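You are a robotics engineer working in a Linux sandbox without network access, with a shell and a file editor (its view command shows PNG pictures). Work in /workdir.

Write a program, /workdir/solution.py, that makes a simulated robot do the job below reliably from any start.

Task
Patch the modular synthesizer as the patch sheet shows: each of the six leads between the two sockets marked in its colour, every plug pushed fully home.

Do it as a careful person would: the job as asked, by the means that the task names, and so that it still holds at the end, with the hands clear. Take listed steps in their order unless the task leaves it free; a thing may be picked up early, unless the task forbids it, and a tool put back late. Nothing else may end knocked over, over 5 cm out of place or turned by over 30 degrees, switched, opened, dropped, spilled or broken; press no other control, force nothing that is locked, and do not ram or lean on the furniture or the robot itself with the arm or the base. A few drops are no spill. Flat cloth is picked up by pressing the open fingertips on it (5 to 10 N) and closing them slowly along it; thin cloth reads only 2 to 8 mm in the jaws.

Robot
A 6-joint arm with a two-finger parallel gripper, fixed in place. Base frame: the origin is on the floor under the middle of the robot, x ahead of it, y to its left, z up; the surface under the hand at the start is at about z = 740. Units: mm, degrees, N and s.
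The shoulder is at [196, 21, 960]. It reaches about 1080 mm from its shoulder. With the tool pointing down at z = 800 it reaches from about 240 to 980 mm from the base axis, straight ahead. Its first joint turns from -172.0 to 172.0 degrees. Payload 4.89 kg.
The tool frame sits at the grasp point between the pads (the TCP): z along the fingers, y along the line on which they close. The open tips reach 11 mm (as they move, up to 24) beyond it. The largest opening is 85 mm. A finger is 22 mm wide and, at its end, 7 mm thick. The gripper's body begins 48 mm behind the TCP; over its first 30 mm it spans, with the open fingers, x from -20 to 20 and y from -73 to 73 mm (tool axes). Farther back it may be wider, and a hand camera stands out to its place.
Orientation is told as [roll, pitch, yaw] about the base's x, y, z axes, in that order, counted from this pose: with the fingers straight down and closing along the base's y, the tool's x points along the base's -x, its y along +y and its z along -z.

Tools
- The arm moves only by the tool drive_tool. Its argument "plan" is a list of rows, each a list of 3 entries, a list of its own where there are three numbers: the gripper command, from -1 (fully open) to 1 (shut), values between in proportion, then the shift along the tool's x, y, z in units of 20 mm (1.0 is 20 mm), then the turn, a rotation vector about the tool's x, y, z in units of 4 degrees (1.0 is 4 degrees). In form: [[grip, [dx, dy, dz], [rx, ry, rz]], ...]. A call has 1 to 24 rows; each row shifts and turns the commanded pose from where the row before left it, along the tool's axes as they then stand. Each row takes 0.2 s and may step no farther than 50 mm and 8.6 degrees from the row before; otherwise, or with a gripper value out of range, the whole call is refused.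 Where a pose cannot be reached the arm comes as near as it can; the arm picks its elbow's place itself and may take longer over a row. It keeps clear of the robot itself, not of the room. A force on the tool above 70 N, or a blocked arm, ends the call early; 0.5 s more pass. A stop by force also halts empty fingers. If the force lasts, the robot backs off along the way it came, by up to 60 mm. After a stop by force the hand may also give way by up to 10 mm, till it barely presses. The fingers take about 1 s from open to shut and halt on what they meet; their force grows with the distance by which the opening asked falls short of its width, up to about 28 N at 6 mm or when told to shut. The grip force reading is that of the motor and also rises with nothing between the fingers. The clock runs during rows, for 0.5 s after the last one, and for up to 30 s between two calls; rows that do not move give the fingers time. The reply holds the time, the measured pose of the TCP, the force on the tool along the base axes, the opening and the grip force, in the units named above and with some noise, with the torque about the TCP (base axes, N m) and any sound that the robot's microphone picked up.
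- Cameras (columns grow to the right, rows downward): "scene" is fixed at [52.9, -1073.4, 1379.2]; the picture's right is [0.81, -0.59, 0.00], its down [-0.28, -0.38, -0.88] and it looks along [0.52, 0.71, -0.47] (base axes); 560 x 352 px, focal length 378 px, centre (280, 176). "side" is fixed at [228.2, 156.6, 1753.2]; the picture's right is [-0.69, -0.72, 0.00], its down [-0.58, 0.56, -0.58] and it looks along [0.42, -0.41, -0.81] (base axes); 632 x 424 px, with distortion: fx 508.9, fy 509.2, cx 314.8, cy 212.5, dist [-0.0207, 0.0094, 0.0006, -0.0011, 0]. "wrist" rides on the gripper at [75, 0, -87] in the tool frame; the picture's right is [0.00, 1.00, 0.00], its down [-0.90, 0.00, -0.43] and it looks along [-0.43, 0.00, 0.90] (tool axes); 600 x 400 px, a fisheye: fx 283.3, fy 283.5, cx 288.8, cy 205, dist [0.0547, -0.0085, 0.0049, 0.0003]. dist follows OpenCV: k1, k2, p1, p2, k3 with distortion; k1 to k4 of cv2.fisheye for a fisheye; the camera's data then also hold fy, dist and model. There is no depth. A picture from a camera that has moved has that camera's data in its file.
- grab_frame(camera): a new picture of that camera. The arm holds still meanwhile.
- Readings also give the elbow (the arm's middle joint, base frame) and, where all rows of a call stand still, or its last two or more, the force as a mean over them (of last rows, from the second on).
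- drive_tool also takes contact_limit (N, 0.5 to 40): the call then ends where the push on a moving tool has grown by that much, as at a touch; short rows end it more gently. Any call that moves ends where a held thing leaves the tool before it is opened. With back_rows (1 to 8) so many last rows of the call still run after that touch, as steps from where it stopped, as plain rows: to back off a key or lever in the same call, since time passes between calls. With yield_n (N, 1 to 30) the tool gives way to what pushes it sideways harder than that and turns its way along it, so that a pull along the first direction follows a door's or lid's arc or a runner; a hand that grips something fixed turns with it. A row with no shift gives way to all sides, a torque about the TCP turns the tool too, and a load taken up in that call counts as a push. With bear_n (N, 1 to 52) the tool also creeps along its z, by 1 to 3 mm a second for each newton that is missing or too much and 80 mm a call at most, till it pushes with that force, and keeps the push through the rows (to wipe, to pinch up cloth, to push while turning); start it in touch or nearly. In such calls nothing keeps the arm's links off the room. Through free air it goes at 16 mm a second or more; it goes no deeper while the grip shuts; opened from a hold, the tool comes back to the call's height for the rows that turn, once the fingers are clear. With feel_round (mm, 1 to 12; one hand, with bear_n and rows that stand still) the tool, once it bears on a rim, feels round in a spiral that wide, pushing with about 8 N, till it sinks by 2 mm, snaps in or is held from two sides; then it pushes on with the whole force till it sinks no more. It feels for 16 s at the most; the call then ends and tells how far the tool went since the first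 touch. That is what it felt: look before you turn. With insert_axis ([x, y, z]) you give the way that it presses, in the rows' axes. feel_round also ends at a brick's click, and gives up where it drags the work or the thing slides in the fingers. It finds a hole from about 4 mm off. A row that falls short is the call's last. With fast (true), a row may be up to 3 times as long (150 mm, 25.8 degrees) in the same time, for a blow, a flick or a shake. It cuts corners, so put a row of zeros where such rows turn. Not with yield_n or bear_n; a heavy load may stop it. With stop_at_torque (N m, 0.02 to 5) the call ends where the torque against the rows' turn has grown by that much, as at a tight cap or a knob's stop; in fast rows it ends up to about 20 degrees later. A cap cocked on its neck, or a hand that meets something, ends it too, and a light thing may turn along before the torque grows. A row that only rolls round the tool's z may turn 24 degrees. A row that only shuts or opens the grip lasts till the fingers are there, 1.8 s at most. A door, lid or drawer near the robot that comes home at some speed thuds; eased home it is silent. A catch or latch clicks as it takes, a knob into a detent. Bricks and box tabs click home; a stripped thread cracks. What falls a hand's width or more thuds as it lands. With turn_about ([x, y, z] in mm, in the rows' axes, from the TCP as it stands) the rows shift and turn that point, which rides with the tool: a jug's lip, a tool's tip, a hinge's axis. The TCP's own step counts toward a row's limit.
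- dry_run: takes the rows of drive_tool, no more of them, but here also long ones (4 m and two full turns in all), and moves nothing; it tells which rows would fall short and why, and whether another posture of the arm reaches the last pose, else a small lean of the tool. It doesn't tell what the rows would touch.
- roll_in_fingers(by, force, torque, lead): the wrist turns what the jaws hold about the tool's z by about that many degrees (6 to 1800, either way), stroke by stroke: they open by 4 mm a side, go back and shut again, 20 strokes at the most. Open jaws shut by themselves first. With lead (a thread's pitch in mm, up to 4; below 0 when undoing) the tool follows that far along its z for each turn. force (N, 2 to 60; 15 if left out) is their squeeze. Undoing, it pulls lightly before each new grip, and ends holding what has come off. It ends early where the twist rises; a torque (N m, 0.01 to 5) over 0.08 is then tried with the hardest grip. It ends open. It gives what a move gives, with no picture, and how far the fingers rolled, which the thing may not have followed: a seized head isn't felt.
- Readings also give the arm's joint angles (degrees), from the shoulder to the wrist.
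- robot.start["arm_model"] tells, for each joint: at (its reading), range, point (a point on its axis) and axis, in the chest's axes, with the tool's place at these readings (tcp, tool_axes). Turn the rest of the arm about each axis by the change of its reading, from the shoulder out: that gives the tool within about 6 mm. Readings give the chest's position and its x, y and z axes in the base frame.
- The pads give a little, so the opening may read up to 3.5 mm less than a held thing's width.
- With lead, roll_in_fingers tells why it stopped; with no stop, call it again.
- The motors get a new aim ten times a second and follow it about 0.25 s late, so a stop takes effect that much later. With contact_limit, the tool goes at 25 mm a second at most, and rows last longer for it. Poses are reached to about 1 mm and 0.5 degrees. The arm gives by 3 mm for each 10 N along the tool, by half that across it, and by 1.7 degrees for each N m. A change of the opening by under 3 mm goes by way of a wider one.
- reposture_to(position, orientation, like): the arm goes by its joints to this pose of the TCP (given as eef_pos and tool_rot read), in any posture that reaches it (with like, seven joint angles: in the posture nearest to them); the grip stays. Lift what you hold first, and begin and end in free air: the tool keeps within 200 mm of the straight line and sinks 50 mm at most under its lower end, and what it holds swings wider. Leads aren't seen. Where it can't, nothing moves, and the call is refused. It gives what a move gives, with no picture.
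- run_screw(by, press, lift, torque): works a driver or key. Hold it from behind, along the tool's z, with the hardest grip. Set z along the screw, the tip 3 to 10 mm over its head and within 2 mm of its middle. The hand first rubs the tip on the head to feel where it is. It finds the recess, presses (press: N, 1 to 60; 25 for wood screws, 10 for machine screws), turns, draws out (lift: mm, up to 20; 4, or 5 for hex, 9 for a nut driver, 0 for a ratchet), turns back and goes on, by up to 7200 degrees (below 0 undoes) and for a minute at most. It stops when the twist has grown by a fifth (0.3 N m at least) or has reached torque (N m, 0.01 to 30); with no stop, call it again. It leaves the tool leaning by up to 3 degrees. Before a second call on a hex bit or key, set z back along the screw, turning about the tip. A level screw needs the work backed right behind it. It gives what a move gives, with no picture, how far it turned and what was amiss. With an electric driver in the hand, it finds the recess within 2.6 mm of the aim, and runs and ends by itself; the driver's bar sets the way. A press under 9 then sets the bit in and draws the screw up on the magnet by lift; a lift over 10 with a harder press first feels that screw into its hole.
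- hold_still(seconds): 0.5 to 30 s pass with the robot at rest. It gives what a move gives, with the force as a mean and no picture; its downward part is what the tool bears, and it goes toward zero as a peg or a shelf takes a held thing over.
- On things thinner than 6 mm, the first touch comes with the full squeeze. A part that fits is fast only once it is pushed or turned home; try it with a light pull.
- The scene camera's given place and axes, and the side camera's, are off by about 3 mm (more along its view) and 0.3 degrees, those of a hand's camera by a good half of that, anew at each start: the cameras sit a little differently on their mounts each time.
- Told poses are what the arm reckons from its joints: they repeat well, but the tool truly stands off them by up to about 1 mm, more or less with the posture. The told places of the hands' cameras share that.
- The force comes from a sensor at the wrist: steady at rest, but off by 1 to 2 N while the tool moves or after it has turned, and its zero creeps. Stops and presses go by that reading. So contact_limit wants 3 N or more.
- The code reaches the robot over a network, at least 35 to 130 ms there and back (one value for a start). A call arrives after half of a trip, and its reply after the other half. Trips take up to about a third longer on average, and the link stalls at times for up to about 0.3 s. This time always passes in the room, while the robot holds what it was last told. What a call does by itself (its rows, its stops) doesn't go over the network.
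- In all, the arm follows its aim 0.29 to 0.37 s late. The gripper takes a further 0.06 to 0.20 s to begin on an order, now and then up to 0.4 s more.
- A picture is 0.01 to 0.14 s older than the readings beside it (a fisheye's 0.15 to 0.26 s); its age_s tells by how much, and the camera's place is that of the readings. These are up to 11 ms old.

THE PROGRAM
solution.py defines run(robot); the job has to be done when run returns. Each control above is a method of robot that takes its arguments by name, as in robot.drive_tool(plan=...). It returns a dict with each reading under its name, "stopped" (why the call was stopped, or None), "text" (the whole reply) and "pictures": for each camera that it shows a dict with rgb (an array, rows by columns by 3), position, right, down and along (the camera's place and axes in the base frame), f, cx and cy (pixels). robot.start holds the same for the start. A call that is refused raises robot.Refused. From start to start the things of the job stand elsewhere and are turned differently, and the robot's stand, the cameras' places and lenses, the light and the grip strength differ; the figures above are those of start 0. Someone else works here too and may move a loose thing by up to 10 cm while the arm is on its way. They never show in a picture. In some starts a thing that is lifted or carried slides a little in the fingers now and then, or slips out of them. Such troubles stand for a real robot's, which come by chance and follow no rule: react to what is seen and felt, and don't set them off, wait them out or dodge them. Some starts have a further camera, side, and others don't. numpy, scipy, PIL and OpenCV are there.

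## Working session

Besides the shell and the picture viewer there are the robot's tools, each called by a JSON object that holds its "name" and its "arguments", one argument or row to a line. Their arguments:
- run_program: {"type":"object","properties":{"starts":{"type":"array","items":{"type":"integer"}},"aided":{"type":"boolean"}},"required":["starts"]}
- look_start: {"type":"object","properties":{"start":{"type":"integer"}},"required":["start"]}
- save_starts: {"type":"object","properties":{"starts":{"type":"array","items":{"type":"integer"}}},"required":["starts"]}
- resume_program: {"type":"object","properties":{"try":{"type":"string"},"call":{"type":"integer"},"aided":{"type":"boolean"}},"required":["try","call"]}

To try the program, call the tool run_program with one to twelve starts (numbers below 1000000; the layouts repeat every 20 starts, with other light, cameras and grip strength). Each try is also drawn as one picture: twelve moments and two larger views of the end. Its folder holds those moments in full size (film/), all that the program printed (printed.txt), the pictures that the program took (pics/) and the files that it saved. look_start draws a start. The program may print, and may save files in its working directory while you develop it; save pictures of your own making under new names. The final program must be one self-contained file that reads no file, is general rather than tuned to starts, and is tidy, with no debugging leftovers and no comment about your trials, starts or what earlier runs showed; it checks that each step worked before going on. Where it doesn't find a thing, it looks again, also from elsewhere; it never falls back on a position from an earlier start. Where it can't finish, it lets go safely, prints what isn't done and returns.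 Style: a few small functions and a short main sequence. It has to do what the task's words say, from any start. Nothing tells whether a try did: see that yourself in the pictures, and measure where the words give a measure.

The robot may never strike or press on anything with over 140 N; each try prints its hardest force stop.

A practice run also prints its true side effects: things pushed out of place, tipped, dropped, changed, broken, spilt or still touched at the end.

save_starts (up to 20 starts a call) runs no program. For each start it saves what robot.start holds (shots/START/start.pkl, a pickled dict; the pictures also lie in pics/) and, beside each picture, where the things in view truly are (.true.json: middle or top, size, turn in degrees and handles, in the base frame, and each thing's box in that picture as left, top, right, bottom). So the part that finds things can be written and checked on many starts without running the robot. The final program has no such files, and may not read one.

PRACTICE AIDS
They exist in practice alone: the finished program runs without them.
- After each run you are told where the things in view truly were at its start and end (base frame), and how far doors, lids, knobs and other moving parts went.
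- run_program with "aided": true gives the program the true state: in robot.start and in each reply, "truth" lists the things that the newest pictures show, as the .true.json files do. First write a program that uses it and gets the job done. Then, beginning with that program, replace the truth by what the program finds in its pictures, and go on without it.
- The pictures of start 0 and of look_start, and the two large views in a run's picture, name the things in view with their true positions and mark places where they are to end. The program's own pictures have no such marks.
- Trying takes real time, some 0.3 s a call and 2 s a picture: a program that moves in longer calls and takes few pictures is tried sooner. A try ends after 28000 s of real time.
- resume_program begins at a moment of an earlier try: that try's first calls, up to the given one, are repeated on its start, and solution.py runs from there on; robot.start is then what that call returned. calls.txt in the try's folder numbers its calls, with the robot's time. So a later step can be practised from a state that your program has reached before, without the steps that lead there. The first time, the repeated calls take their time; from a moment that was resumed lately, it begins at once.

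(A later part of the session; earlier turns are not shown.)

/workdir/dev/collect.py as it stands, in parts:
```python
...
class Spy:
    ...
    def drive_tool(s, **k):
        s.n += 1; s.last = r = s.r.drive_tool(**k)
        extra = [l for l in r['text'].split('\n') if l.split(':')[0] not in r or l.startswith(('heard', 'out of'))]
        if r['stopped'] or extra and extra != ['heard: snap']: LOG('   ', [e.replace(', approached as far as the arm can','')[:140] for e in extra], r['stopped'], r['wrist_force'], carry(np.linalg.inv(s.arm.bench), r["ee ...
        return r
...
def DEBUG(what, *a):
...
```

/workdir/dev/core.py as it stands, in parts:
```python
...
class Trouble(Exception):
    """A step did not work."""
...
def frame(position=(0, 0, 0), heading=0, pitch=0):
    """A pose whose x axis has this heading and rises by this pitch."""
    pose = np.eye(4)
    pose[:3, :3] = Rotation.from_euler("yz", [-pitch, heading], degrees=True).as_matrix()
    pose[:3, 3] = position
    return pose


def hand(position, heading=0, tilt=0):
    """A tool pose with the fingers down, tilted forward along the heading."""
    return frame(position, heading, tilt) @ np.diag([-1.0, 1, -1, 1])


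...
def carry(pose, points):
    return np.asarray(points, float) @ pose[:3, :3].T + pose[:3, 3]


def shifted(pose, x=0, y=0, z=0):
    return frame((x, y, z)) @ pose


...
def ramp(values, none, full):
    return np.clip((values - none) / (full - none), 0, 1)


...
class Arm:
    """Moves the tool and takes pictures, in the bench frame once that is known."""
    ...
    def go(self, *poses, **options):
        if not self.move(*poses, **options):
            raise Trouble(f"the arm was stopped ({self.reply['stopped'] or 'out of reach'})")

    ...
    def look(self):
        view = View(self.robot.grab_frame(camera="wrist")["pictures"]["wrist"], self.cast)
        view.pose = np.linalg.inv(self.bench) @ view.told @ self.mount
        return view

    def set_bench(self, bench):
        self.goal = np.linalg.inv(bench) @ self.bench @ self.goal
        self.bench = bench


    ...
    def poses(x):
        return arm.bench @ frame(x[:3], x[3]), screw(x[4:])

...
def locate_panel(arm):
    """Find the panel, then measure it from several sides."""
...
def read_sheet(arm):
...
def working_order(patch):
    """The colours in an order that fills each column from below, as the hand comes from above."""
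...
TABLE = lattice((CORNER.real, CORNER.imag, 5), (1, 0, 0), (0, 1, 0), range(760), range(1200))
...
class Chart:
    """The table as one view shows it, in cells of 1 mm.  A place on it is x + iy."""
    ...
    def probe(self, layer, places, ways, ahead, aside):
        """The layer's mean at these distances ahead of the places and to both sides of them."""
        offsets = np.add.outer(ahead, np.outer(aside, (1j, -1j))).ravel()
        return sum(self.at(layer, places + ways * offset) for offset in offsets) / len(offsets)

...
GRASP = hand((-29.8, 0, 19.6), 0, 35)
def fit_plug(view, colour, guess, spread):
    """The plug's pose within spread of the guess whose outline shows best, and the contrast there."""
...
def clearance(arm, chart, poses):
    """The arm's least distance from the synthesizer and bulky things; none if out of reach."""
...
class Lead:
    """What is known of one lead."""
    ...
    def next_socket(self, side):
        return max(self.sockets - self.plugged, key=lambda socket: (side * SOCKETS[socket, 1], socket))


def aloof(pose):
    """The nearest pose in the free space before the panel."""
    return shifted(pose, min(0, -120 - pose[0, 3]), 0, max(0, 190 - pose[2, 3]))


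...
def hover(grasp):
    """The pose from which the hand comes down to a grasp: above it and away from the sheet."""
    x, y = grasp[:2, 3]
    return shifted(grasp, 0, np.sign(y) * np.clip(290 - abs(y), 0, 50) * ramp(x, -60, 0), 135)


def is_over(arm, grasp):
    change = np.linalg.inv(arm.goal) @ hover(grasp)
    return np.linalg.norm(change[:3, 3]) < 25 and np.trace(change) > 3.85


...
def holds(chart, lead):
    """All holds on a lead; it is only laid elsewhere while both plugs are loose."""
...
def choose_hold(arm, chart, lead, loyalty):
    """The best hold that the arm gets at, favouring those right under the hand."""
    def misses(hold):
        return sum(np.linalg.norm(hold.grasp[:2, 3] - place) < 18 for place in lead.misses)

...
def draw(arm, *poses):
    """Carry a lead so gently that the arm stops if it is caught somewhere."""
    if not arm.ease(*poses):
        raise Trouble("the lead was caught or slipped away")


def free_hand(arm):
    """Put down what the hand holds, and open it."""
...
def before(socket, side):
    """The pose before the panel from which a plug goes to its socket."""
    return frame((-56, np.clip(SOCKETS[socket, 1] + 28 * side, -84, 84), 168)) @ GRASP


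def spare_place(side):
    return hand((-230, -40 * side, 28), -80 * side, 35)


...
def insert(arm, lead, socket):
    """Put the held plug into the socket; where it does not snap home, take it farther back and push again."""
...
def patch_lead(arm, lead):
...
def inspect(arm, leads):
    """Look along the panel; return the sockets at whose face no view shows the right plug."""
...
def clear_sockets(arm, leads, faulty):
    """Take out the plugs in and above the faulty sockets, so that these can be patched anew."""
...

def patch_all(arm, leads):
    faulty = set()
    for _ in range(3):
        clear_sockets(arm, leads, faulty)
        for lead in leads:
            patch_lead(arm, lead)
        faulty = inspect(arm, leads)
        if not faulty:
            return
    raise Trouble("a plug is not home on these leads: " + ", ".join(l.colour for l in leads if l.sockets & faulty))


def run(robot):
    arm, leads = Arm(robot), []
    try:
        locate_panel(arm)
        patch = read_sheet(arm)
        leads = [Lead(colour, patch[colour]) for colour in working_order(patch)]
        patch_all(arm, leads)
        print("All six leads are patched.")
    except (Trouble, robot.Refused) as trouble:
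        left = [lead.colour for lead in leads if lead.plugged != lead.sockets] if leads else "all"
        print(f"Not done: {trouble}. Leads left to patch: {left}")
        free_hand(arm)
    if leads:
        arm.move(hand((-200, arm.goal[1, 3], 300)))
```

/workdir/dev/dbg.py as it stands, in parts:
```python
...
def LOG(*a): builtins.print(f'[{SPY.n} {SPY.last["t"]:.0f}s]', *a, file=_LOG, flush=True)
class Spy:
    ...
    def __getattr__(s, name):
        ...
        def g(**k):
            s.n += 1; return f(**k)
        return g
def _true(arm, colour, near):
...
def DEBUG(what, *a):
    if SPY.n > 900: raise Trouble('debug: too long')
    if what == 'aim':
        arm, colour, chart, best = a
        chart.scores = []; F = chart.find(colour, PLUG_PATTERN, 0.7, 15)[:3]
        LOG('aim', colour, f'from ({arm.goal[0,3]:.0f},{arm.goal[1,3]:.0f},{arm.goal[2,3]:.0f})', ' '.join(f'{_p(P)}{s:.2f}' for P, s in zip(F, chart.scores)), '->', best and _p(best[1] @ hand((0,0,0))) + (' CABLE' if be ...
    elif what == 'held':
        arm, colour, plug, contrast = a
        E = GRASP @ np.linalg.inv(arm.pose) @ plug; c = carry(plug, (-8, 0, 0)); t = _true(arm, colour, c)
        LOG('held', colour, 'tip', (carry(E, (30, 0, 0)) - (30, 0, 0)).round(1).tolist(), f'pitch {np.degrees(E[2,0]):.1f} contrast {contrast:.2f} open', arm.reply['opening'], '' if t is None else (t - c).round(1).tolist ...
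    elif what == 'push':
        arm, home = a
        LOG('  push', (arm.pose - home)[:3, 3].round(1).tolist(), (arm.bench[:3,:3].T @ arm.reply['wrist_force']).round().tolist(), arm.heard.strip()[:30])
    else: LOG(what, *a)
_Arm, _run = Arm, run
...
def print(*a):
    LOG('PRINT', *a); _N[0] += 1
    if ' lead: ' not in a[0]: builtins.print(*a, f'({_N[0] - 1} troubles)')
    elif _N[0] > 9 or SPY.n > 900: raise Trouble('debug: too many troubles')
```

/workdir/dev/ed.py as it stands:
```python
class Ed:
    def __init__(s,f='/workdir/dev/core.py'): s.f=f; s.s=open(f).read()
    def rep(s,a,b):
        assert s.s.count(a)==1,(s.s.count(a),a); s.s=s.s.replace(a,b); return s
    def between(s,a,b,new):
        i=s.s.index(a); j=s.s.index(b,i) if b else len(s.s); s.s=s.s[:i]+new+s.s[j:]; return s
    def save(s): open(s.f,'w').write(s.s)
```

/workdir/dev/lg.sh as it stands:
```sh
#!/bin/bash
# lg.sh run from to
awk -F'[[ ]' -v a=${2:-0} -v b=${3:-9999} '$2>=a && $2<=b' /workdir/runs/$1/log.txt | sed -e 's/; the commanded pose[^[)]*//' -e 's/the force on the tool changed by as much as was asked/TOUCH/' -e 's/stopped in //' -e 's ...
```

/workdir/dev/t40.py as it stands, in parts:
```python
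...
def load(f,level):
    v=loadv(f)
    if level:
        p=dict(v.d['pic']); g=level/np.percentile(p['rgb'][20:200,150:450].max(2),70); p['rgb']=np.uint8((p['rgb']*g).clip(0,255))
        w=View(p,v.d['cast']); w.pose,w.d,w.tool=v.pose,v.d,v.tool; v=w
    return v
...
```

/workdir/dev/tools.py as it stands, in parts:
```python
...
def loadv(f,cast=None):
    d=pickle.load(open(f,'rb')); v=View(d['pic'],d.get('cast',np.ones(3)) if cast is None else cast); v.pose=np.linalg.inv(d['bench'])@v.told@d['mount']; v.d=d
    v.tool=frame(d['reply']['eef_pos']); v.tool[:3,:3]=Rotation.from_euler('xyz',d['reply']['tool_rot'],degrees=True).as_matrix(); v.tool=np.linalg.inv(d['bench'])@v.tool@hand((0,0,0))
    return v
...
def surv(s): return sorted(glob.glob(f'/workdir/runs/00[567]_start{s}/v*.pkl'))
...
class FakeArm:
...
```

```bash
cd /workdir; grep -n PRINT runs/024_start222/log.txt runs/024_start212/log.txt | cut -c1-170; dev/lg.sh 024_start222 225 470 | grep -v '^\[[0-9]*\] shift' | head -110
```

```text
runs/024_start222/log.txt:56:[224 607s] PRINT white lead: the arm was stopped (out of reach)
runs/024_start222/log.txt:61:[231 624s] PRINT white lead: the arm was stopped (out of reach)
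runs/024_start222/log.txt:66:[238 642s] PRINT white lead: the arm was stopped (out of reach)
runs/024_start222/log.txt:71:[245 659s] PRINT white lead: the arm was stopped (out of reach)
runs/024_start222/log.txt:76:[252 675s] PRINT white lead: the arm was stopped (out of reach)
runs/024_start222/log.txt:81:[259 691s] PRINT white lead: the arm was stopped (out of reach)
runs/024_start222/log.txt:86:[266 707s] PRINT white lead: the arm was stopped (out of reach)
runs/024_start222/log.txt:91:[273 724s] PRINT white lead: the arm was stopped (out of reach)
runs/024_start222/log.txt:96:[280 740s] PRINT white lead: the arm was stopped (out of reach)
runs/024_start222/log.txt:150:[464 1196s] PRINT green lead: the fingers missed the lead
runs/024_start222/log.txt:151:[464 1196s] PRINT Not done: debug: too many troubles. Leads left to patch: ['green']
runs/024_start212/log.txt:67:[267 704s] PRINT green lead: the plug sits badly in the fingers
runs/024_start212/log.txt:100:[385 1006s] PRINT All six leads are patched.
[228] aim white from (-121,270,319) (-186,8,-32)0.79 (-124,-20,-48)0.73 -> (-198,15,-32) c0
[230] aim white from (-198,15,162) (-120,-20,-48)0.94 (-182,8,-32)0.94 -> (-194,15,-32) c1
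[231]     ["out of reach: row 2 (row 2: the arm would meet the robot's body; short by 19.0 mm and 0.0 degrees)"] None [5.4,-3.6,0.6] [-198.0,15.0,135.
[231] PRINT white lead: the arm was stopped (out of reach)
[235] aim white from (-121,271,320) (-186,8,-28)0.78 (-122,-22,-48)0.72 -> (-197,16,-38) c1
[237] aim white from (-195,16,161) (-120,-22,-48)0.97 (-182,8,-32)0.93 -> (-194,15,-32) c1
[238]     ["out of reach: row 3 (row 3: the arm would meet the robot's body; short by 22.0 mm and 1.0 degrees)"] None [5.5,-3.1,0.6] [-196.0,17.0,114.
[238] PRINT white lead: the arm was stopped (out of reach)
[242] aim white from (-120,270,321) (-186,8,-32)0.80 (-124,-20,-48)0.74 -> (-198,15,-32) c0
[244] aim white from (-199,15,161) (-182,8,-32)0.94 (-118,-22,-48)0.93 -> (-194,15,-32) c1
[245]     ["out of reach: row 2 (row 2: the arm would meet the robot's body; short by 20.0 mm and 0.0 degrees)"] None [5.0,-3.8,-0.4] [-197.0,15.0,136
[245] PRINT white lead: the arm was stopped (out of reach)
[249] aim white from (-119,270,319) (-186,8,-32)0.80 (-122,-22,-48)0.73 -> (-198,15,-32) c0
[251] aim white from (-198,15,162) (-120,-22,-48)0.94 (-182,8,-32)0.94 -> (-194,15,-32) c1
[252]     ["out of reach: row 2 (row 2: the arm would meet the robot's body; short by 20.0 mm and 0.0 degrees)"] None [4.6,-3.3,-0.2] [-197.0,15.0,136
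[252] PRINT white lead: the arm was stopped (out of reach)
[256] aim white from (-120,271,320) (-186,8,-28)0.81 (-122,-22,-48)0.73 -> (-197,16,-38) c1
[258] aim white from (-196,16,162) (-120,-22,-48)0.95 (-182,8,-32)0.94 -> (-194,15,-32) c1
[259]     ["out of reach: row 3 (row 3: the arm would meet the robot's body; short by 20.0 mm and 1.0 degrees)"] None [5.6,-2.9,0.2] [-196.0,16.0,113.
[259] PRINT white lead: the arm was stopped (out of reach)
[263] aim white from (-119,271,319) (-186,8,-28)0.79 (-124,-22,-52)0.72 -> (-197,16,-38) c1
[265] aim white from (-197,16,161) (-182,8,-32)0.94 (-120,-22,-48)0.94 -> (-194,15,-32) c1
[266]     ["out of reach: row 3 (row 3: the arm would meet the robot's body; short by 23.0 mm and 2.0 degrees)"] None [5.7,-3.3,0.6] [-196.0,16.0,115.
[266] PRINT white lead: the arm was stopped (out of reach)
[270] aim white from (-120,270,320) (-186,8,-32)0.79 (-122,-22,-48)0.73 -> (-198,15,-32) c0
[272] aim white from (-198,15,161) (-120,-20,-48)0.94 (-184,10,-28)0.93 -> (-195,18,-38) c1
[273]     ["out of reach: row 3 (row 3: the arm would meet the robot's body; short by 13.0 mm and 1.0 degrees)"] None [5.1,-3.0,0.7] [-197.0,17.0,105.
[273] PRINT white lead: the arm was stopped (out of reach)
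[277] aim white from (-120,271,318) (-186,8,-28)0.80 (-122,-22,-48)0.73 -> (-197,16,-38) c1
[279] aim white from (-197,17,162) (-120,-22,-48)0.96 (-182,8,-32)0.94 -> (-194,15,-32) c1
[280]     ["out of reach: row 3 (row 3: the arm would meet the robot's body; short by 23.0 mm and 2.0 degrees)"] None [6.0,-2.9,0.6] [-197.0,16.0,115.
[280] PRINT white lead: the arm was stopped (out of reach)
[284] aim green from (-121,-270,319)  -> (74,-266,-16) CABLE c28
[286] aim green from (74,-290,162) (196,-258,24)0.99 (178,-222,24)0.99 -> (183,-264,24) c3
[288] aim green from (184,-289,161) (194,-258,24)0.98 (178,-220,28)0.98 -> (166,-226,28) c2
[291] took 12.9 -0.3 -0.5
[293] landing -120
[303] held green tip [-0.0,0.1,1.7] pitch 1.2 contrast 0.47 open 12.9 [-3.0,0.3,-1.7]
[306]   push [1.4,0.0,0.1] [-11.0,1.0,1.0] : snap
[313] aim green from (-120,-270,319) (-236,-218,-96)0.98 -> (-235,-204,-96) c2
[315] aim green from (-236,-203,162) (-236,-222,-92)0.99 -> (-236,-208,-92) c2
[318] took 12.9 -0.7 0.0
[327] held green tip [-0.0,-0.4,0.8] pitch -0.1 contrast 0.43 open 12.9 [-1.6,0.7,-1.6]
[330]   push [0.2,0.1,0.4] [-19.0,-1.0,3.0] : snap
[337] aim red from (-119,-269,319) (22,-306,0)0.99 (22,-266,0)0.99 -> (8,-266,0) c3
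[339] aim red from (8,-290,161) (24,-264,0)1.00 (24,-306,0)0.99 -> (10,-264,0) c3
[342] took 12.9 -0.3 -0.1
[344] landing 110
[354] held red tip [-0.0,-0.3,0.1] pitch 0.5 contrast 0.45 open 12.9 [-3.7,-0.4,-0.9]
[357]   push [1.5,0.4,0.6] [-10.0,1.0,-2.0] : snap
[364] aim red from (-119,269,320) (-276,302,108)0.96 -> (-272,289,108) c3
[366] aim red from (-272,289,161) (-276,304,112)1.00 -> (-271,291,112) c3
[369] took 12.9 -0.6 0.3
[378] held red tip [-0.0,0.0,-0.2] pitch -1.4 contrast 0.44 open 12.9 [-0.5,0.6,-1.8]
[381]   push [-1.3,0.0,0.1] [-16.0,1.0,5.0] : snap
[388] unseen {4,5,6,8}
[390] unseen {4,8}
[392] unseen {4,8}
[397]     ['heard: pop'] None [0.4,0.4,0.1] [-74.0,-56.0,142.0]
[409] aim white from (-120,270,321) (-126,-20,-48)0.74 -> (-138,-14,-28) c20
[411] aim white from (-139,-13,160) (-124,-18,-48)0.97 -> (-133,-8,-48) c0
[414] took 12.9 0.6 0.6
[416] landing -80
[426] held white tip [-0.0,-0.3,0.1] pitch 0.1 contrast 0.42 open 12.9 [-1.4,0.9,-2.0]
[429]     ['heard: snap'] row 7: TOUCH[-0.1,-1.1,0.9] [-30.0,-111.0,142.0]
[429]   push [-0.0,0.4,0.4] [-0.0,-1.0,1.0] : snap
[436] aim white from (-120,-271,319) (-96,-192,-8)0.76 -> (-110,-190,-8) c2
[438] aim white from (-110,-190,162) (-94,-192,-8)0.94 -> (-108,-190,-8) c2
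[441] took 12.9 -0.7 0.3
[447] held white tip [-0.0,-0.1,0.9] pitch -0.3 contrast 0.39 open 12.9 [-1.8,0.2,-1.8]
[450]   push [0.2,0.1,0.7] [-18.0,-1.0,2.0] : snap
[457] aim green from (-119,270,319) (-176,38,-128)0.72 -> None
[459] aim green from (-160,-0,320) (-164,58,56)0.84 -> (-174,48,46) c22
[461] aim green from (-173,48,162) (-156,70,52)0.97 (-82,84,-180)0.72 -> (-164,59,52) c29
[463]     [] row 4: TOUCH[0.8,-0.2,3.7] [-166.0,57.0,42.0]
[464] took 0.0 15.0 3.8
[464] PRINT green lead: the fingers missed the lead
[464] PRINT Not done: debug: too many troubles. Leads left to patch: ['green']
[467] END [-10.4,-10.3,-10.4,-11.2,-10.2,-10.3,-157.0,-10.2,-9.2,-9.1] cpu 169
```

```bash
cd /workdir && cat > dev/expdry.py <<'E'

def run(robot):
    import pickle
    arm = _Arm(robot)
    B = frame((633.5,-56,740), 1)
    arm.set_bench(B)
    def dry(*poses):
        rows=[]; a=arm.goal
        for b in poses:
            c=np.linalg.inv(a)@b; a=b
            rows.append([-1,(c[:3,3]/20).tolist(),(Rotation.from_matrix(c[:3,:3]).as_rotvec(degrees=True)/4).tolist()])
        t=time.time()
        try: r=robot.dry_run(plan=rows)
        except robot.Refused as e: r={'refused':str(e)}
        builtins.print({k:v for k,v in r.items() if k!='pictures'}, round(time.time()-t,2))
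    g=hand((-194,15,26),-32,35)
    dry(hover(g),g)
    g=hand((-130,-10,26),-48,35)
    dry(hover(g),g)
    g=hand((-300,0,26),0,35); h=hand((-300,-300,160),-90,35)
    dry(hand((-300,300,160),0,35),hand((-300,-300,160),0,35))
    dry(hand((-200,200,160),150,35),hand((-200,-200,160),-150,35))
    dry(hand((-200,200,160),150,35),hand((-200,0,160),0,35),hand((-200,-200,160),-150,35))
    dry(hand((500,400,160),0,35))
E
cat dev/core.py dev/dbg.py dev/expdry.py > solution.py
```

```text
(no output)
```

{"name": "resume_program", "arguments": {
  "try": "024_start222",
  "call": 16,
  "aided": true
}}

```text
start 222: the program ran to its end; ended at 28 s after 6 calls; force stops 0; side effects: none; picture: runs/025_start222/film.png
truly, at the start (base frame, mm): red patch lead middle [542.0, -341.0, 743.0]; red plug middle [667.0, -320.0, 746.0], turned -90.0 degrees; red plug middle [667.0, -360.0, 746.0], turned -90.0 degrees; blue patch lead middle [565.0, 141.0, 743.0]; blue plug middle [690.0, 160.0, 746.0], turned -90.0 degrees; blue plug middle [690.0, 120.0, 746.0], turned -90.0 degrees; yellow patch lead middle [655.0, 314.0, 743.0]; yellow plug middle [778.0, 342.0, 746.0], turned -86.0 degrees; yellow plug middle [780.0, 302.0, 746.0], turned -86.0 degrees; green patch lead middle [711.0, -303.0, 743.0]; green plug middle [818.0, -272.0, 746.0], turned -63.0 degrees; green plug middle [837.0, -307.0, 746.0], turned -63.0 degrees; white patch lead middle [675.0, 208.0, 743.0]; white plug middle [794.0, 250.0, 746.0], turned -80.0 degrees; white plug middle [801.0, 210.0, 746.0], turned -80.0 degrees; orange patch lead middle [666.0, -525.0, 743.0]
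truly, at the end (base frame, mm): red patch lead middle [542.0, -341.0, 743.0]; red plug middle [667.0, -320.0, 746.0], turned -90.0 degrees; red plug middle [667.0, -360.0, 746.0], turned -90.0 degrees; blue patch lead middle [565.0, 141.0, 743.0]; blue plug middle [690.0, 160.0, 746.0], turned -90.0 degrees; blue plug middle [690.0, 120.0, 746.0], turned -90.0 degrees; yellow patch lead middle [655.0, 314.0, 743.0]; yellow plug middle [778.0, 342.0, 746.0], turned -86.0 degrees; yellow plug middle [780.0, 302.0, 746.0], turned -86.0 degrees; green patch lead middle [711.0, -303.0, 743.0]; green plug middle [818.0, -272.0, 746.0], turned -63.0 degrees; green plug middle [837.0, -307.0, 746.0], turned -63.0 degrees; white patch lead middle [675.0, 208.0, 743.0]; white plug middle [794.0, 250.0, 746.0], turned -80.0 degrees; white plug middle [801.0, 210.0, 746.0], turned -80.0 degrees; orange patch lead middle [666.0, -525.0, 743.0]
': [542.0, -341.0, 743.0], 'corners': [[463.0, -328.0, 742.0], [465.0, -354.0, 742.0], [631.0, -361.0, 746.0], [631.0, -321.0, 746.0]], 'top_z': 746.0}, {'name': 'red plug', 'centre': [667.0, -320.0, 746.0], 'size': [13.0, 13.0, 76.0], 'yaw': -90.0, 'tilt': 90, 'foot_top_z': [740.0, 753.0]}, {'name': 'red plug', 'centre': [667.0, -360.0, 746.0], 'size': [13.0, 13.0, 76.0], 'yaw': -90.0, 'tilt': 90, 'foot_top_z': [740.0, 753.0]}, {'name': 'blue patch lead', 'centre': [565.0, 141.0, 743.0], 'corners': [[490.0, 159.0, 742.0], [488.0, 128.0, 742.0], [654.0, 120.0, 746.0], [654.0, 160.0, 746.0]], 'top_z': 746.0}, {'name': 'blue plug', 'centre': [690.0, 160.0, 746.0], 'size': [13.0, 13.0, 76.0], 'yaw': -90.0, 'tilt': 90, 'foot_top_z': [740.0, 753.0]}, {'name': 'blue plug', 'centre': [690.0, 120.0, 746.0], 'size': [13.0, 13.0, 76.0], 'yaw': -90.0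, 'tilt': 90, 'foot_top_z': [740.0, 753.0]}, {'name': 'yellow patch lead', 'centre': [655.0, 314.0, 743.0], 'corners': [[579.0, 326.0, 742.0], [585.0, 295.0, 742.0], [744.0, 300.0, 746.0], [742.0, 340.0, 746.0]], 'top_z': 746.0}, {'name': 'yellow plug', 'centre': [778.0, 342.0, 746.0], 'size': [13.0, 13.0, 76.0], 'yaw': -86.0, 'tilt': 90, 'foot_top_z': [740.0, 753.0]}, {'name': 'yellow plug', 'centre': [780.0, 302.0, 746.0], 'size': [13.0, 13.0, 76.0], 'yaw': -86.0, 'tilt': 90, 'foot_top_z': [740.0, 753.0]}, {'name': 'green patch lead', 'centre': [711.0, -303.0, 743.0], 'corners': [[636.0, -301.0, 742.0], [805.0, -324.0, 746.0], [786.0, -288.0, 746.0], [637.0, -279.0, 742.0]], 'top_z': 746.0}, {'name': 'green plug', 'centre': [818.0, -272.0, 746.0], 'size': [13.0, 13.0, 76.0], 'yaw': -63.0, 'tilt': 90, 'foot_top_z': [740.0, 753.0]}, {'name': 'green plug', 'centre': [837.0, -307.0, 746.0], 'size': [13.0, 13.0, 76.0], 'yaw': -63.0, 'tilt': 90, 'foot_top_z': [740.0, 753.0]}, {'name': 'white patch lead', 'centre': [675.0, 208.0, 743.0], 'corners': [[601.0, 211.0, 742.0], [608.0, 182.0, 742.0], [766.0, 204.0, 746.0], [759.0, 244.0, 746.0]], 'top_z': 746.0}, {'name': 'white plug', 'centre': [794.0, 250.0, 746.0], 'size': [13.0, 13.0, 76.0], 'yaw': -80.0, 'tilt': 90, 'foot_top_z': [740.0, 753.0]}, {'name': 'white plug', 'centre': [801.0, 210.0, 746.0], 'size': [13.0, 13.0, 76.0], 'yaw': -80.0, 'tilt': 90, 'foot_top_z': [740.0, 753.0]}, {'name': 'orange patch lead', 'centre': [666.0, -525.0, 743.0], 'corners': [[594.0, -552.0, 742.0], [610.0, -575.0, 742.0], [751.0, -494.0, 746.0], [730.0, -461.0, 746.0]], 'top_z': 746.0}]} 0.13
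```

```bash
cd /workdir && sed -e "s/'truth': .*\]} /… /" runs/025_start222/printed.txt | cut -c1-700
```

```text
{'stopped': None, 'text': "would fall short: row 2 (row 2: the arm would meet the robot's body; short by 108.0 mm and 0.0 degrees; another posture of the arm reaches the last pose)", 'would fall short': "row 2 (row 2: the arm would meet the robot's body; short by 108.0 mm and 0.0 degrees; another posture of the arm reaches the last pose)", … 0.2
{'stopped': None, 'text': 'every row is in reach', 'every row is in reach': '', … 0.1
{'stopped': None, 'text': "would fall short: row 2 (row 2: the arm would meet the robot's body; short by 576.0 mm and 0.0 degrees; another posture of the arm reaches the last pose)", 'would fall short': "row 2 (row 2: the arm would meet the robot's body; short by 576.0 mm and 0.0 degrees; another posture of the arm reaches the last pose)", … 0.18
{'stopped': None, 'text': 'would fall short: row 2 (row 2: joint 6 at its end (1 is at the shoulder); short by 326.0 mm and 49.0 degrees; another posture of the arm reaches the last pose)', 'would fall short': 'row 2 (row 2: joint 6 at its end (1 is at the shoulder); short by 326.0 mm and 49.0 degrees; another posture of the arm reaches the last pose)', … 0.13
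{'stopped': None, 'text': "would fall short: row 2, 3 (row 2: the arm would meet the robot's body; short by 7.0 mm and 5.0 degrees; another posture of the arm reaches the last pose)", 'would fall short': "row 2, 3 (row 2: the arm would meet the robot's body; short by 7.0 mm and 5.0 degrees; another posture of the arm reaches the last pose)", … 0.53
{'stopped': None, 'text': 'would fall short: row 1 (row 1: joint 3 at its end (1 is at the shoulder); short by 111.0 mm and 6.0 degrees; no clear posture reaches the last pose from here)', 'would fall short': 'row 1 (row 1: joint 3 at its end (1 is at the shoulder); short by 111.0 mm and 6.0 degrees; no clear posture reaches the last pose from here)', … 0.13
```

```bash
cd /workdir/dev && python3 - <<'E'
from ed import Ed
e=Ed()
e.between('''    def move(self, *poses''','''    def go(self''','''    def rows(self, poses, step, turn_step):
        """Rows of at most these steps that lead through the poses in straight lines."""
        rows = []
        for start, end in zip([self.goal, *poses], poses):
            change = np.linalg.inv(start) @ end
            turn = Rotation.from_matrix(change[:3, :3]).as_rotvec(degrees=True)
            count = int(max(np.linalg.norm(change[:3, 3]) / step, np.linalg.norm(turn) / turn_step)) + 1
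            for i in range(count):
                shift = Rotation.from_rotvec(-turn * i / count, degrees=True).apply(change[:3, 3])
                rows.append([1 - self.width / 42.5, (shift / count / 20).tolist(), (turn / count / 4).tolist()])
        return rows

    def reaches(self, *poses):
        return "fall short" not in self.robot.dry_run(plan=self.rows(poses, 2000, 100))["text"]

    def move(self, *poses, step=45, rest=0, batch=24, **options):
        """Go through the poses and rest for some rows; tell whether the way was free."""
        rows = self.rows(poses, step, 8) + rest * [[1 - self.width / 42.5, [0, 0, 0], [0, 0, 0]]]
        self.goal = [self.goal, *poses][-1]
        for first in range(0, len(rows), batch):
            self.reply = self.robot.drive_tool(plan=rows[first:first + batch], **options)
            self.heard += self.reply["text"].partition("heard")[2]
            if self.reply["stopped"] or "out of reach" in self.reply["text"]:
                self.goal = self.pose
                return False
        if rest > 1:
            self.goal = self.pose
        return True

''')
e.rep('''    turn = np.degrees(swing + np.arctan2(arm.bench[1, 0], arm.bench[0, 0]))
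    off_mast = (abs(turn + 22) < 45) | (np.cross(elbow - shoulder, left)[:, 2] > 1.64 * abs(turn) - 210)
    return spheres, (np.hypot(x, y) > 260) & (span[:, 0] < 805) & unwound & off_mast
''','''    return spheres, (np.hypot(x, y) > 260) & (span[:, 0] < 805) & unwound
''')
e.between('''def travel(arm''','''def survey''','''def route(start, end):
    """The way to a pose; if it is far, facing ahead through the free space before the panel."""
    first, last = aloof(start), aloof(end)
    turns_far = start[:3, 1] @ end[:3, 1] < -0.5
    turns_backward = start[1, 1] + end[1, 1] < 0 and start[0, 1] * end[0, 1] < 0
    if turns_far or turns_backward:
        return [first, hand((first + last)[:3, 3] / 2, 0, 20), last, end]
    return [end] if np.linalg.norm((end - start)[:2, 3]) < 80 else [first, last, end]


def travel(arm, pose, **options):
    arm.go(*route(arm.goal, pose), **options)


''')
e.rep("self.misses = []     # places at which it could not be taken","self.tries = []      # places at which the hand has gone for it")
e.between('''def choose_hold''','''def take''','''def choose_hold(arm, chart, lead, loyalty):
    """The best hold that the arm gets at, favouring those right under the hand."""
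    def tries(hold):
        return sum(np.linalg.norm(hold.grasp[:2, 3] - place) < 18 for place in lead.tries)

    def accessible(grasp):
        way_up = np.linspace(shifted(grasp, z=20), hover(grasp), 4)
        return (clearance(arm, chart, [grasp, *way_up]) > 6
                and arm.reaches(*route(arm.goal, hover(grasp)), grasp))

    options = [hold for hold in holds(chart, lead) if hold.cost < 50 and tries(hold) < 2]
    options.sort(key=lambda hold: hold.cost + 8 * tries(hold) - loyalty * is_over(arm, hold.grasp))
    return next((hold for hold in options if accessible(hold.grasp)), None)


def aim(arm, lead):
    """Hover over the best hold in sight, and return it as seen from there."""
    wanted = []
    try:
        for loyalty in (3, 3, 6, 12, 24):
            view = arm.look()
            chart = Chart(view, arm.pose)
            hold = choose_hold(arm, chart, lead, loyalty)
            DEBUG("aim", arm, lead.colour, chart, hold)
            if hold is None:
                return None
            wanted = [hold.grasp[:2, 3]]
            if not is_over(arm, hold.grasp):
                travel(arm, hover(hold.grasp), rest=2)
            elif hold := confirm(view, lead, hold):
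                return hold
            else:
                lead.tries += wanted
    finally:
        lead.tries += wanted


def confirm(view, lead, hold):
    """The hold as a close view corrects it; none if its plug does not show there."""
    if hold.plug is None:
        return hold
    plug, contrast = fit_plug(view, lead.colour, hold.plug @ frame((-3, 0, 0)), (12, 4, 0, 0, 0, 8))
    DEBUG("close", round(contrast, 2)) if contrast < 0.33 else None
    return hold._replace(grasp=plug @ np.linalg.inv(hold.plug) @ hold.grasp) if contrast > 0.26 else None


def search(arm, lead, chart):
    """Look over the table for a hold on a lead, first on the side where the chart shows it."""
    side = 1 if (chart.leads[lead.colour] * chart.near * TABLE[..., 1]).sum() > 0 else -1
    for x, y, z in ((-120, 270, 320), (-160, 0, 320), (-120, -270, 320), (-20, 330, 280), (-20, -330, 280)):
        pose = hand((x, y * side, z))
        if clearance(arm, chart, [pose]) > 0 and arm.reaches(*route(arm.goal, pose)):
            travel(arm, pose, rest=2)
            if hold := aim(arm, lead):
                return hold


''')
e.rep('''    lead.misses.append(hold.grasp[:2, 3])
    thickness''','''    thickness''')
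e.between('''def choose_landing''','''def line_up''','''def landings(lead, chart):
    """Lines from the panel along which a lead's hanging end can be laid, with a cost for what lies there."""
    litter = chart.things + chart.hidden - chart.leads[lead.colour]
    for side, angle in product((1, -1), range(70, 151, 10)):
        y, heading = before(lead.next_socket(side), side)[1, 3], side * angle
        way = np.exp(1j * np.radians(heading))
        cost = 100 * chart.probe(litter, complex(-150, y), way, range(110, 250, 4), range(2, 50, 4))
        cost += sum(4 * ramp(abs(heading - earlier), 40, 0) for earlier in lead.landings)
        yield cost + abs(angle - 110) / 20 - side * y / 60, heading, frame((-150, y, 0), heading)


def lay_out(arm, lead, chart):
    """Lift a loose lead till it hangs clear of the others, and set its far plug down on free table."""
    y = arm.goal[1, 3]
    draw(arm, hand((-130, y, 300), 0, 20), hand((-130, np.clip(y, -250, 250), 500), 0, 20))
    for _, heading, line in sorted(landings(lead, chart)):
        touch = hand(carry(line, (280, 0, 390)) + (60, 0, 0), 0, 20)
        way = [hand((-130, touch[1, 3], 500), 0, 20), shifted(touch, z=110), touch]
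        far_plug = line @ frame((180, 0, 6.5)) @ GRASP
        if clearance(arm, chart, [*way[1:], far_plug]) > 15 and arm.reaches(*way, far_plug):
            break
    else:
        raise Trouble("there is no room to lay the lead out")
    DEBUG("landing", heading)
    lead.side, lead.tries = np.sign(heading), []
    lead.landings.append(heading)
    arm.berth = spare_place(lead.side)
    arm.go(*way[:2], step=25, rest=8)
    arm.go(touch, step=15)


''')
e.save()
E
grep -n "misses\|choose_landing" core.py; grep -ln "choose_landing\|off_mast" *.py; cat t38.py | head -40
```

```text
collect.py
core_v3.py
core_v4.py
core_v5.py
t13.py
from tools import *
for s in range(20):
    v=loadv(surv(s)[-1]); arm=FakeArm(s,v)
    P={f'loc{i}':p for i,p in enumerate((hand((-90, 0, 260), 0, 8), hand((-80, -80, 150), 25, 35),hand((-60, 0, 130), 0, 50), hand((-80, 80, 150), -25, 35)))}
    P.update({f'sheet{x},{y}':hand((x,y,470),0,50) for x,y in ((-110, 0), (-80, 30), (-80, -30))})
    P.update({f'search{p}':hand(p) for p in ((-120, 270, 320), (-160, 0, 320), (-120, -270, 320), (-20, 330, 280), (-20, -330, 280))})
    for y in (1,-1):
        P[f'spare{y}']=spare_place(y); P[f'sparehover{y}']=hover(spare_place(y)); P[f'park{y}']=hand((-250,84*y,300),0,10)
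        P[f'before{y}']=before(2-2*y,y)
    for y in (-300,-150,0,150,300):
        P[f'top{y}']=hand((-130,y,500),0,20)
        for x in (-150,-170,-200): P[f'L{x},{y}']=hand((x,y,300),0,20)
    ok=arm_spheres(arm,np.array(list(P.values())))[1]
    A={}
    for side in (1,-1):
        A[side]=[a for a in range(70,151,10) for touch in [hand(carry(frame((-150,84*side,0),side*a),(280,0,390))+(60,0,0),0,20)] if arm_spheres(arm,np.array([touch,shifted(touch,z=110)]))[1].all()]
    print(s,' '.join(k for k,o in zip(P,ok) if not o),'| landings',{k:max(a,default=None) for k,a in A.items()})
```

```bash
cd /workdir/dev && python3 - <<'E'
from ed import Ed
Ed().rep("self.goal = [self.goal, *poses][-1]","self.goal = poses[-1] if poses else self.goal").save()
E
cat > t43.py <<'E'
from tools import *
for s in range(20):
    v=loadv(surv(s)[-2]); arm=FakeArm(s,v); chart=Chart(v,v.tool)
    out=[]
    for sock in ({5,13},{0,1},{4,8}):
        lead=Lead('red',sock); ok=[]
        for _,heading,line in sorted(landings(lead,chart)):
            touch = hand(carry(line, (280, 0, 390)) + (60, 0, 0), 0, 20)
            if clearance(arm, chart, [shifted(touch, z=110),touch, line @ frame((180, 0, 6.5)) @ GRASP]) > 15: ok.append(heading)
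        out.append((sum(h>0 for h in ok),sum(h<0 for h in ok)))
    print(s,out,end='; ')
E
cd .. && python3 dev/t43.py; sed -n 1,40p dev/tools.py; ls runs/022_start203/*.pkl
```

```text
0 [(4, 4), (4, 7), (3, 4)]; 1 [(7, 6), (7, 7), (4, 6)]; 2 [(8, 9), (8, 6), (4, 9)]; 3 [(8, 9), (8, 6), (5, 9)]; 4 [(6, 7), (6, 7), (3, 7)]; 5 [(5, 4), (5, 7), (3, 4)]; 6 [(7, 7), (7, 7), (6, 7)]; 7 [(6, 6), (6, 7), (3, 6)]; 8 [(7, 6), (7, 7), (4, 6)]; 9 [(5, 5), (5, 7), (2, 5)]; 10 [(7, 8), (7, 7), (3, 8)]; 11 [(6, 6), (6, 7), (3, 6)]; 12 [(8, 9), (8, 7), (5, 9)]; 13 [(8, 8), (8, 7), (5, 8)]; 14 [(7, 7), (7, 7), (4, 7)]; 15 [(6, 7), (6, 7), (3, 7)]; 16 [(5, 5), (5, 7), (2, 5)]; 17 [(8, 8), (8, 7), (5, 8)]; 18 [(7, 7), (7, 7), (4, 7)]; 19 [(7, 6), (7, 7), (5, 6)]; import sys,pickle,glob,time
sys.path.insert(0,'/workdir/dev')
from core import *
def loadv(f,cast=None):
    d=pickle.load(open(f,'rb')); v=View(d['pic'],d.get('cast',np.ones(3)) if cast is None else cast); v.pose=np.linalg.inv(d['bench'])@v.told@d['mount']; v.d=d
    v.tool=frame(d['reply']['eef_pos']); v.tool[:3,:3]=Rotation.from_euler('xyz',d['reply']['tool_rot'],degrees=True).as_matrix(); v.tool=np.linalg.inv(d['bench'])@v.tool@hand((0,0,0))
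    return v
def truth(v):
    B=v.d['bench']; yaw=np.degrees(np.arctan2(B[1,0],B[0,0]))
    return [(t['name'].split()[0],carry(np.linalg.inv(B),t['centre']),t.get('yaw',0)+90-yaw,t.get('tilt')) for t in v.d['truth'] or [] if t['name'].endswith('plug')]
def surv(s): return sorted(glob.glob(f'/workdir/runs/00[567]_start{s}/v*.pkl'))
def grid(ims,cols):
    ims=list(ims)
    while len(ims)%cols: ims.append(ims[0]*0)
    return np.vstack([np.hstack(ims[i:i+cols]) for i in range(0,len(ims),cols)])
def save(name,im): cv2.imwrite('/workdir/tmp/'+name,np.clip(im,0,255).astype(np.uint8)[:,:,::-1])

def cast_s(s):
    v=loadv(surv(s)[-8]); g=np.median(v.sample(v.rgb,lattice((-160,-150,0),(5,0,0),(0,5,0),range(25),range(60))),(0,1)); return g/g.mean()
PAL=dict(red=(255,0,0),orange=(255,128,0),yellow=(255,255,0),green=(0,255,0),blue=(0,80,255),white=(255,255,255))
def show(t): return sum(t[c][...,None]*np.float32(PAL[c]) for c in t)
def head_of(P): return np.degrees(np.arctan2(P[1,0],P[0,0]))
class FakeArm:
    def __init__(s,layout,v):
        s.robot=s; s.start=pickle.load(open(f'/workdir/shots/{layout%20}/start.pkl','rb')); s.bench=v.d['bench']; s.goal=s.pose=v.tool
runs/022_start203/v002.pkl
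runs/022_start203/v004.pkl
runs/022_start203/v006.pkl
runs/022_start203/v008.pkl
runs/022_start203/v010.pkl
runs/022_start203/v012.pkl
runs/022_start203/v014.pkl
runs/022_start203/v016.pkl
runs/022_start203/v018.pkl
runs/022_start203/v020.pkl
runs/022_start203/v022.pkl
runs/022_start203/v024.pkl
runs/022_start203/v026.pkl
runs/022_start203/v028.pkl
runs/022_start203/v030.pkl
runs/022_start203/v032.pkl
runs/022_start203/v034.pkl
```

```bash
cd /workdir && python3 - <<'E'
import pickle,glob,cv2,numpy as np
ims=[]
for n in (2,8,12,14,18,20,22,30):
    f=f'/workdir/runs/022_start203/v{n:03d}.pkl'
    im=np.array(pickle.load(open(f,'rb'))['pic']['rgb']).copy(); print(n,np.median(im,(0,1)),im.mean().round()); cv2.putText(im,f[-8:],(4,14),0,.5,(255,0,0),1); ims.append(im)
g=np.vstack([np.hstack(ims[i:i+2]) for i in range(0,8,2)])
cv2.imwrite('/workdir/tmp/a.png',g[...,::-1])
E
```

```text
2 [254. 254. 253.] 204.0
8 [214. 211. 206.] 180.0
12 [254. 254. 254.] 213.0
14 [254. 254. 254.] 216.0
18 [254. 254. 254.] 210.0
20 [254. 254. 254.] 212.0
22 [253. 253. 253.] 199.0
30 [213. 213. 199.] 174.0
```

View /workdir/tmp/a.png

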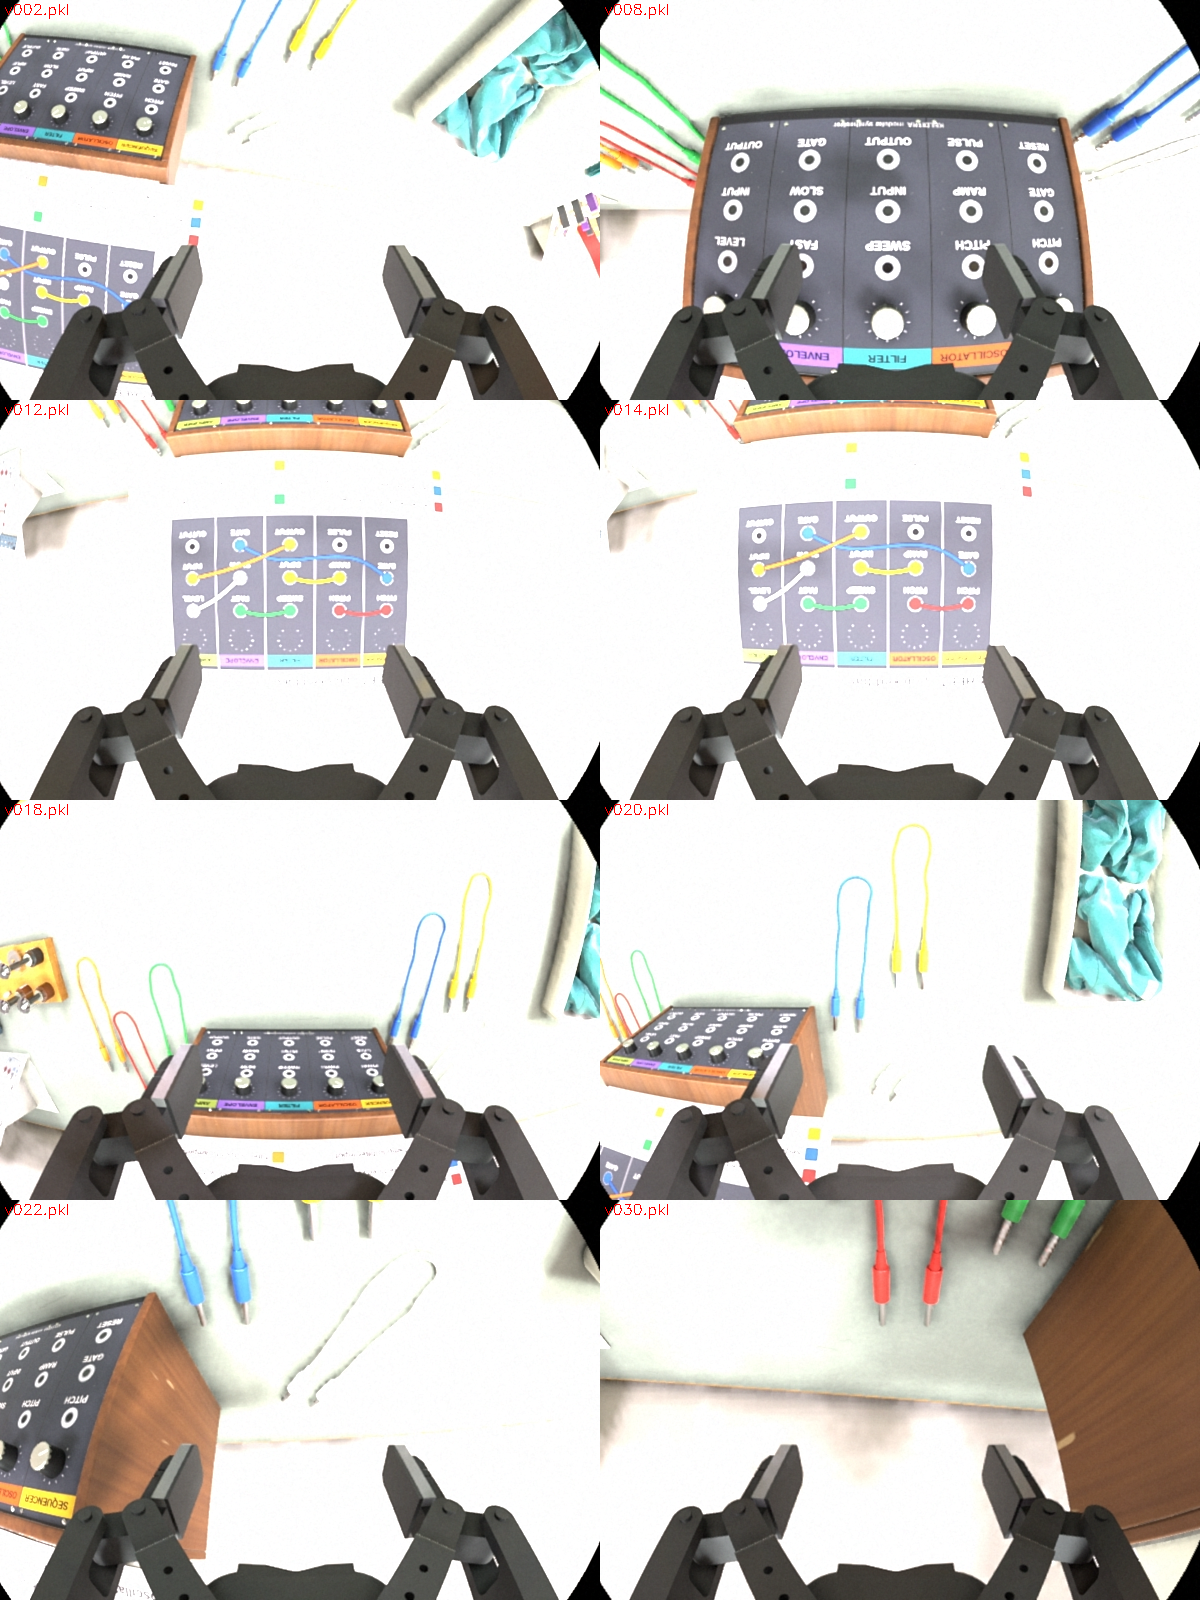

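```bash
cd /workdir && python3 - <<'E'
import pickle,glob,cv2,numpy as np
R=[]
for d in glob.glob('/workdir/shots/*/start.pkl'):
    s=int(d.split('/')[-2]); P=pickle.load(open(d,'rb'))['pictures']; im=np.array(P['wrist']['rgb'])
    R.append((int(np.percentile(im[20:240,120:480].max(2),70)),s,int(np.median(P['scene']['rgb'])),im))
R.sort(key=lambda r:r[:2]); print(len(R),[r[:2] for r in R])
ims=[]
for r in R[-8:]+R[:4]:
    im=cv2.resize(r[3],(300,200)); cv2.putText(im,str(r[1]),(4,14),0,.5,(255,0,0),1); ims.append(im)
cv2.imwrite('/workdir/tmp/a.png',np.vstack([np.hstack(ims[i:i+4]) for i in range(0,12,4)])[...,::-1])
E
```

```text
81 [(115, 212), (122, 2), (127, 222), (128, 247), (130, 244), (136, 4), (138, 9), (138, 224), (139, 207), (140, 0), (141, 3), (143, 220), (144, 221), (145, 216), (147, 235), (147, 236), (148, 14), (148, 217), (148, 233), (148, 251), (149, 5), (150, 204), (151, 16), (151, 205), (151, 230), (151, 253), (153, 245), (155, 250), (156, 201), (156, 223), (156, 243), (156, 258), (157, 232), (158, 210), (160, 208), (160, 213), (161, 249), (163, 237), (163, 252), (164, 13), (164, 219), (164, 234), (164, 241), (165, 238), (165, 246), (166, 255), (169, 1), (169, 218), (170, 10), (170, 11), (170, 202), (171, 254), (173, 225), (174, 6), (177, 18), (178, 34), (179, 228), (179, 242), (180, 17), (180, 231), (181, 239), (182, 200), (183, 229), (184, 8), (184, 214), (185, 215), (187, 209), (187, 248), (190, 7), (190, 256), (191, 12), (191, 257), (192, 240), (193, 227), (196, 15), (211, 19), (211, 206), (217, 211), (236, 20), (240, 226), (255, 203)]
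```

View /workdir/tmp/a.png

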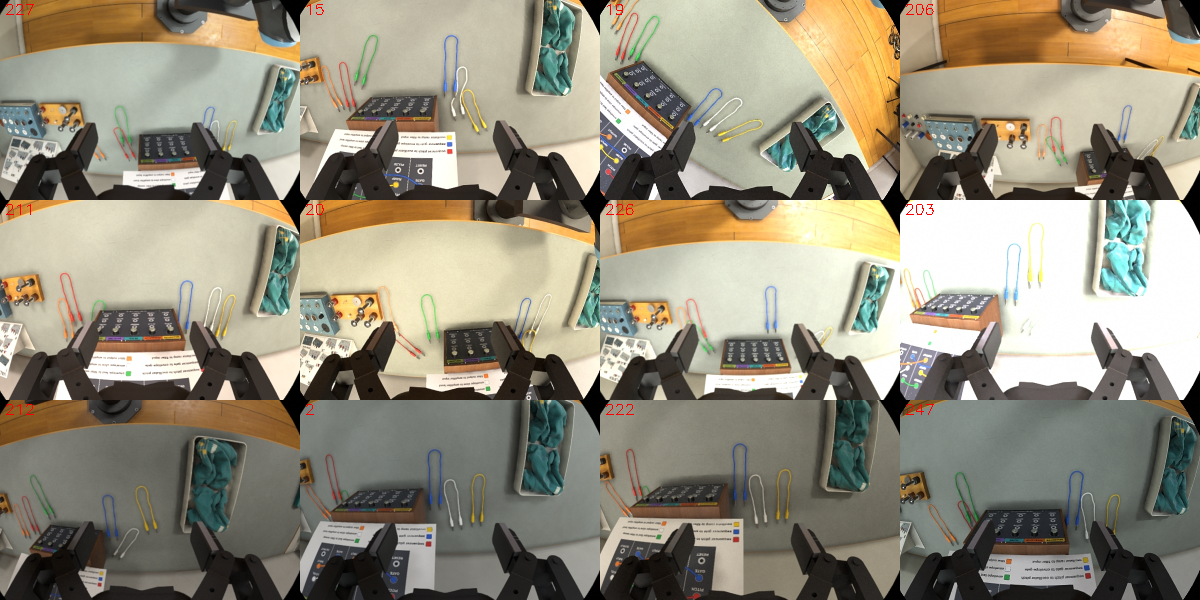

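```bash
cd /workdir && sed -i 's/_N\[0\] > 9 or SPY.n > 900/_N[0] > 40 or SPY.n > 1600/; s/if SPY.n > 900: raise/if SPY.n > 1600: raise/' dev/dbg.py && python3 - <<'E'
import sys; sys.path.insert(0,'dev')
from ed import Ed
Ed('/workdir/dev/dbg.py').rep('''            s.n += 1; return f(**k)
''','''            s.n += 1; r = f(**k)
            if 'fall short' in r['text']: LOG('    dry', r['text'][17:90])
            return r
''').save()
e=Ed()
e.between('''def patch_all''','', '''def patch_all(arm, leads):
    faulty = set()
    for _ in range(3):
        clear_sockets(arm, leads, faulty)
        for lead in leads:
            patch_lead(arm, lead)
        faulty = inspect(arm, leads)
        if not faulty:
            return
    left = [lead.colour for lead in leads if lead.sockets & faulty]
    raise Trouble("these leads are not patched: " + ", ".join(left))


def run(robot):
    arm = Arm(robot)
    try:
        locate_panel(arm)
        patch = read_sheet(arm)
        patch_all(arm, [Lead(colour, patch[colour]) for colour in working_order(patch)])
        print("All six leads are patched.")
    except (Trouble, robot.Refused) as trouble:
        print(f"The job is not done: {trouble}.")
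        free_hand(arm)
    arm.move(aloof(shifted(arm.goal, -150, 0, 90)) if arm.first_survey else arm.goal)
''').save()
E
cat dev/core.py dev/dbg.py > solution.py
```

```text
(no output)
```

```bash
cd /workdir && python3 - <<'E'
import sys; sys.path.insert(0,'dev')
from ed import Ed
Ed().rep('''    arm.move(aloof(shifted(arm.goal, -150, 0, 90)) if arm.first_survey else arm.goal)
''','').rep('''        faulty = inspect(arm, leads)
''','''        faulty = inspect(arm, leads)
        arm.move(hand((-200, arm.goal[1, 3], 300)))
''').save()
E
cat dev/core.py dev/dbg.py > solution.py
```

```text
(no output)
```

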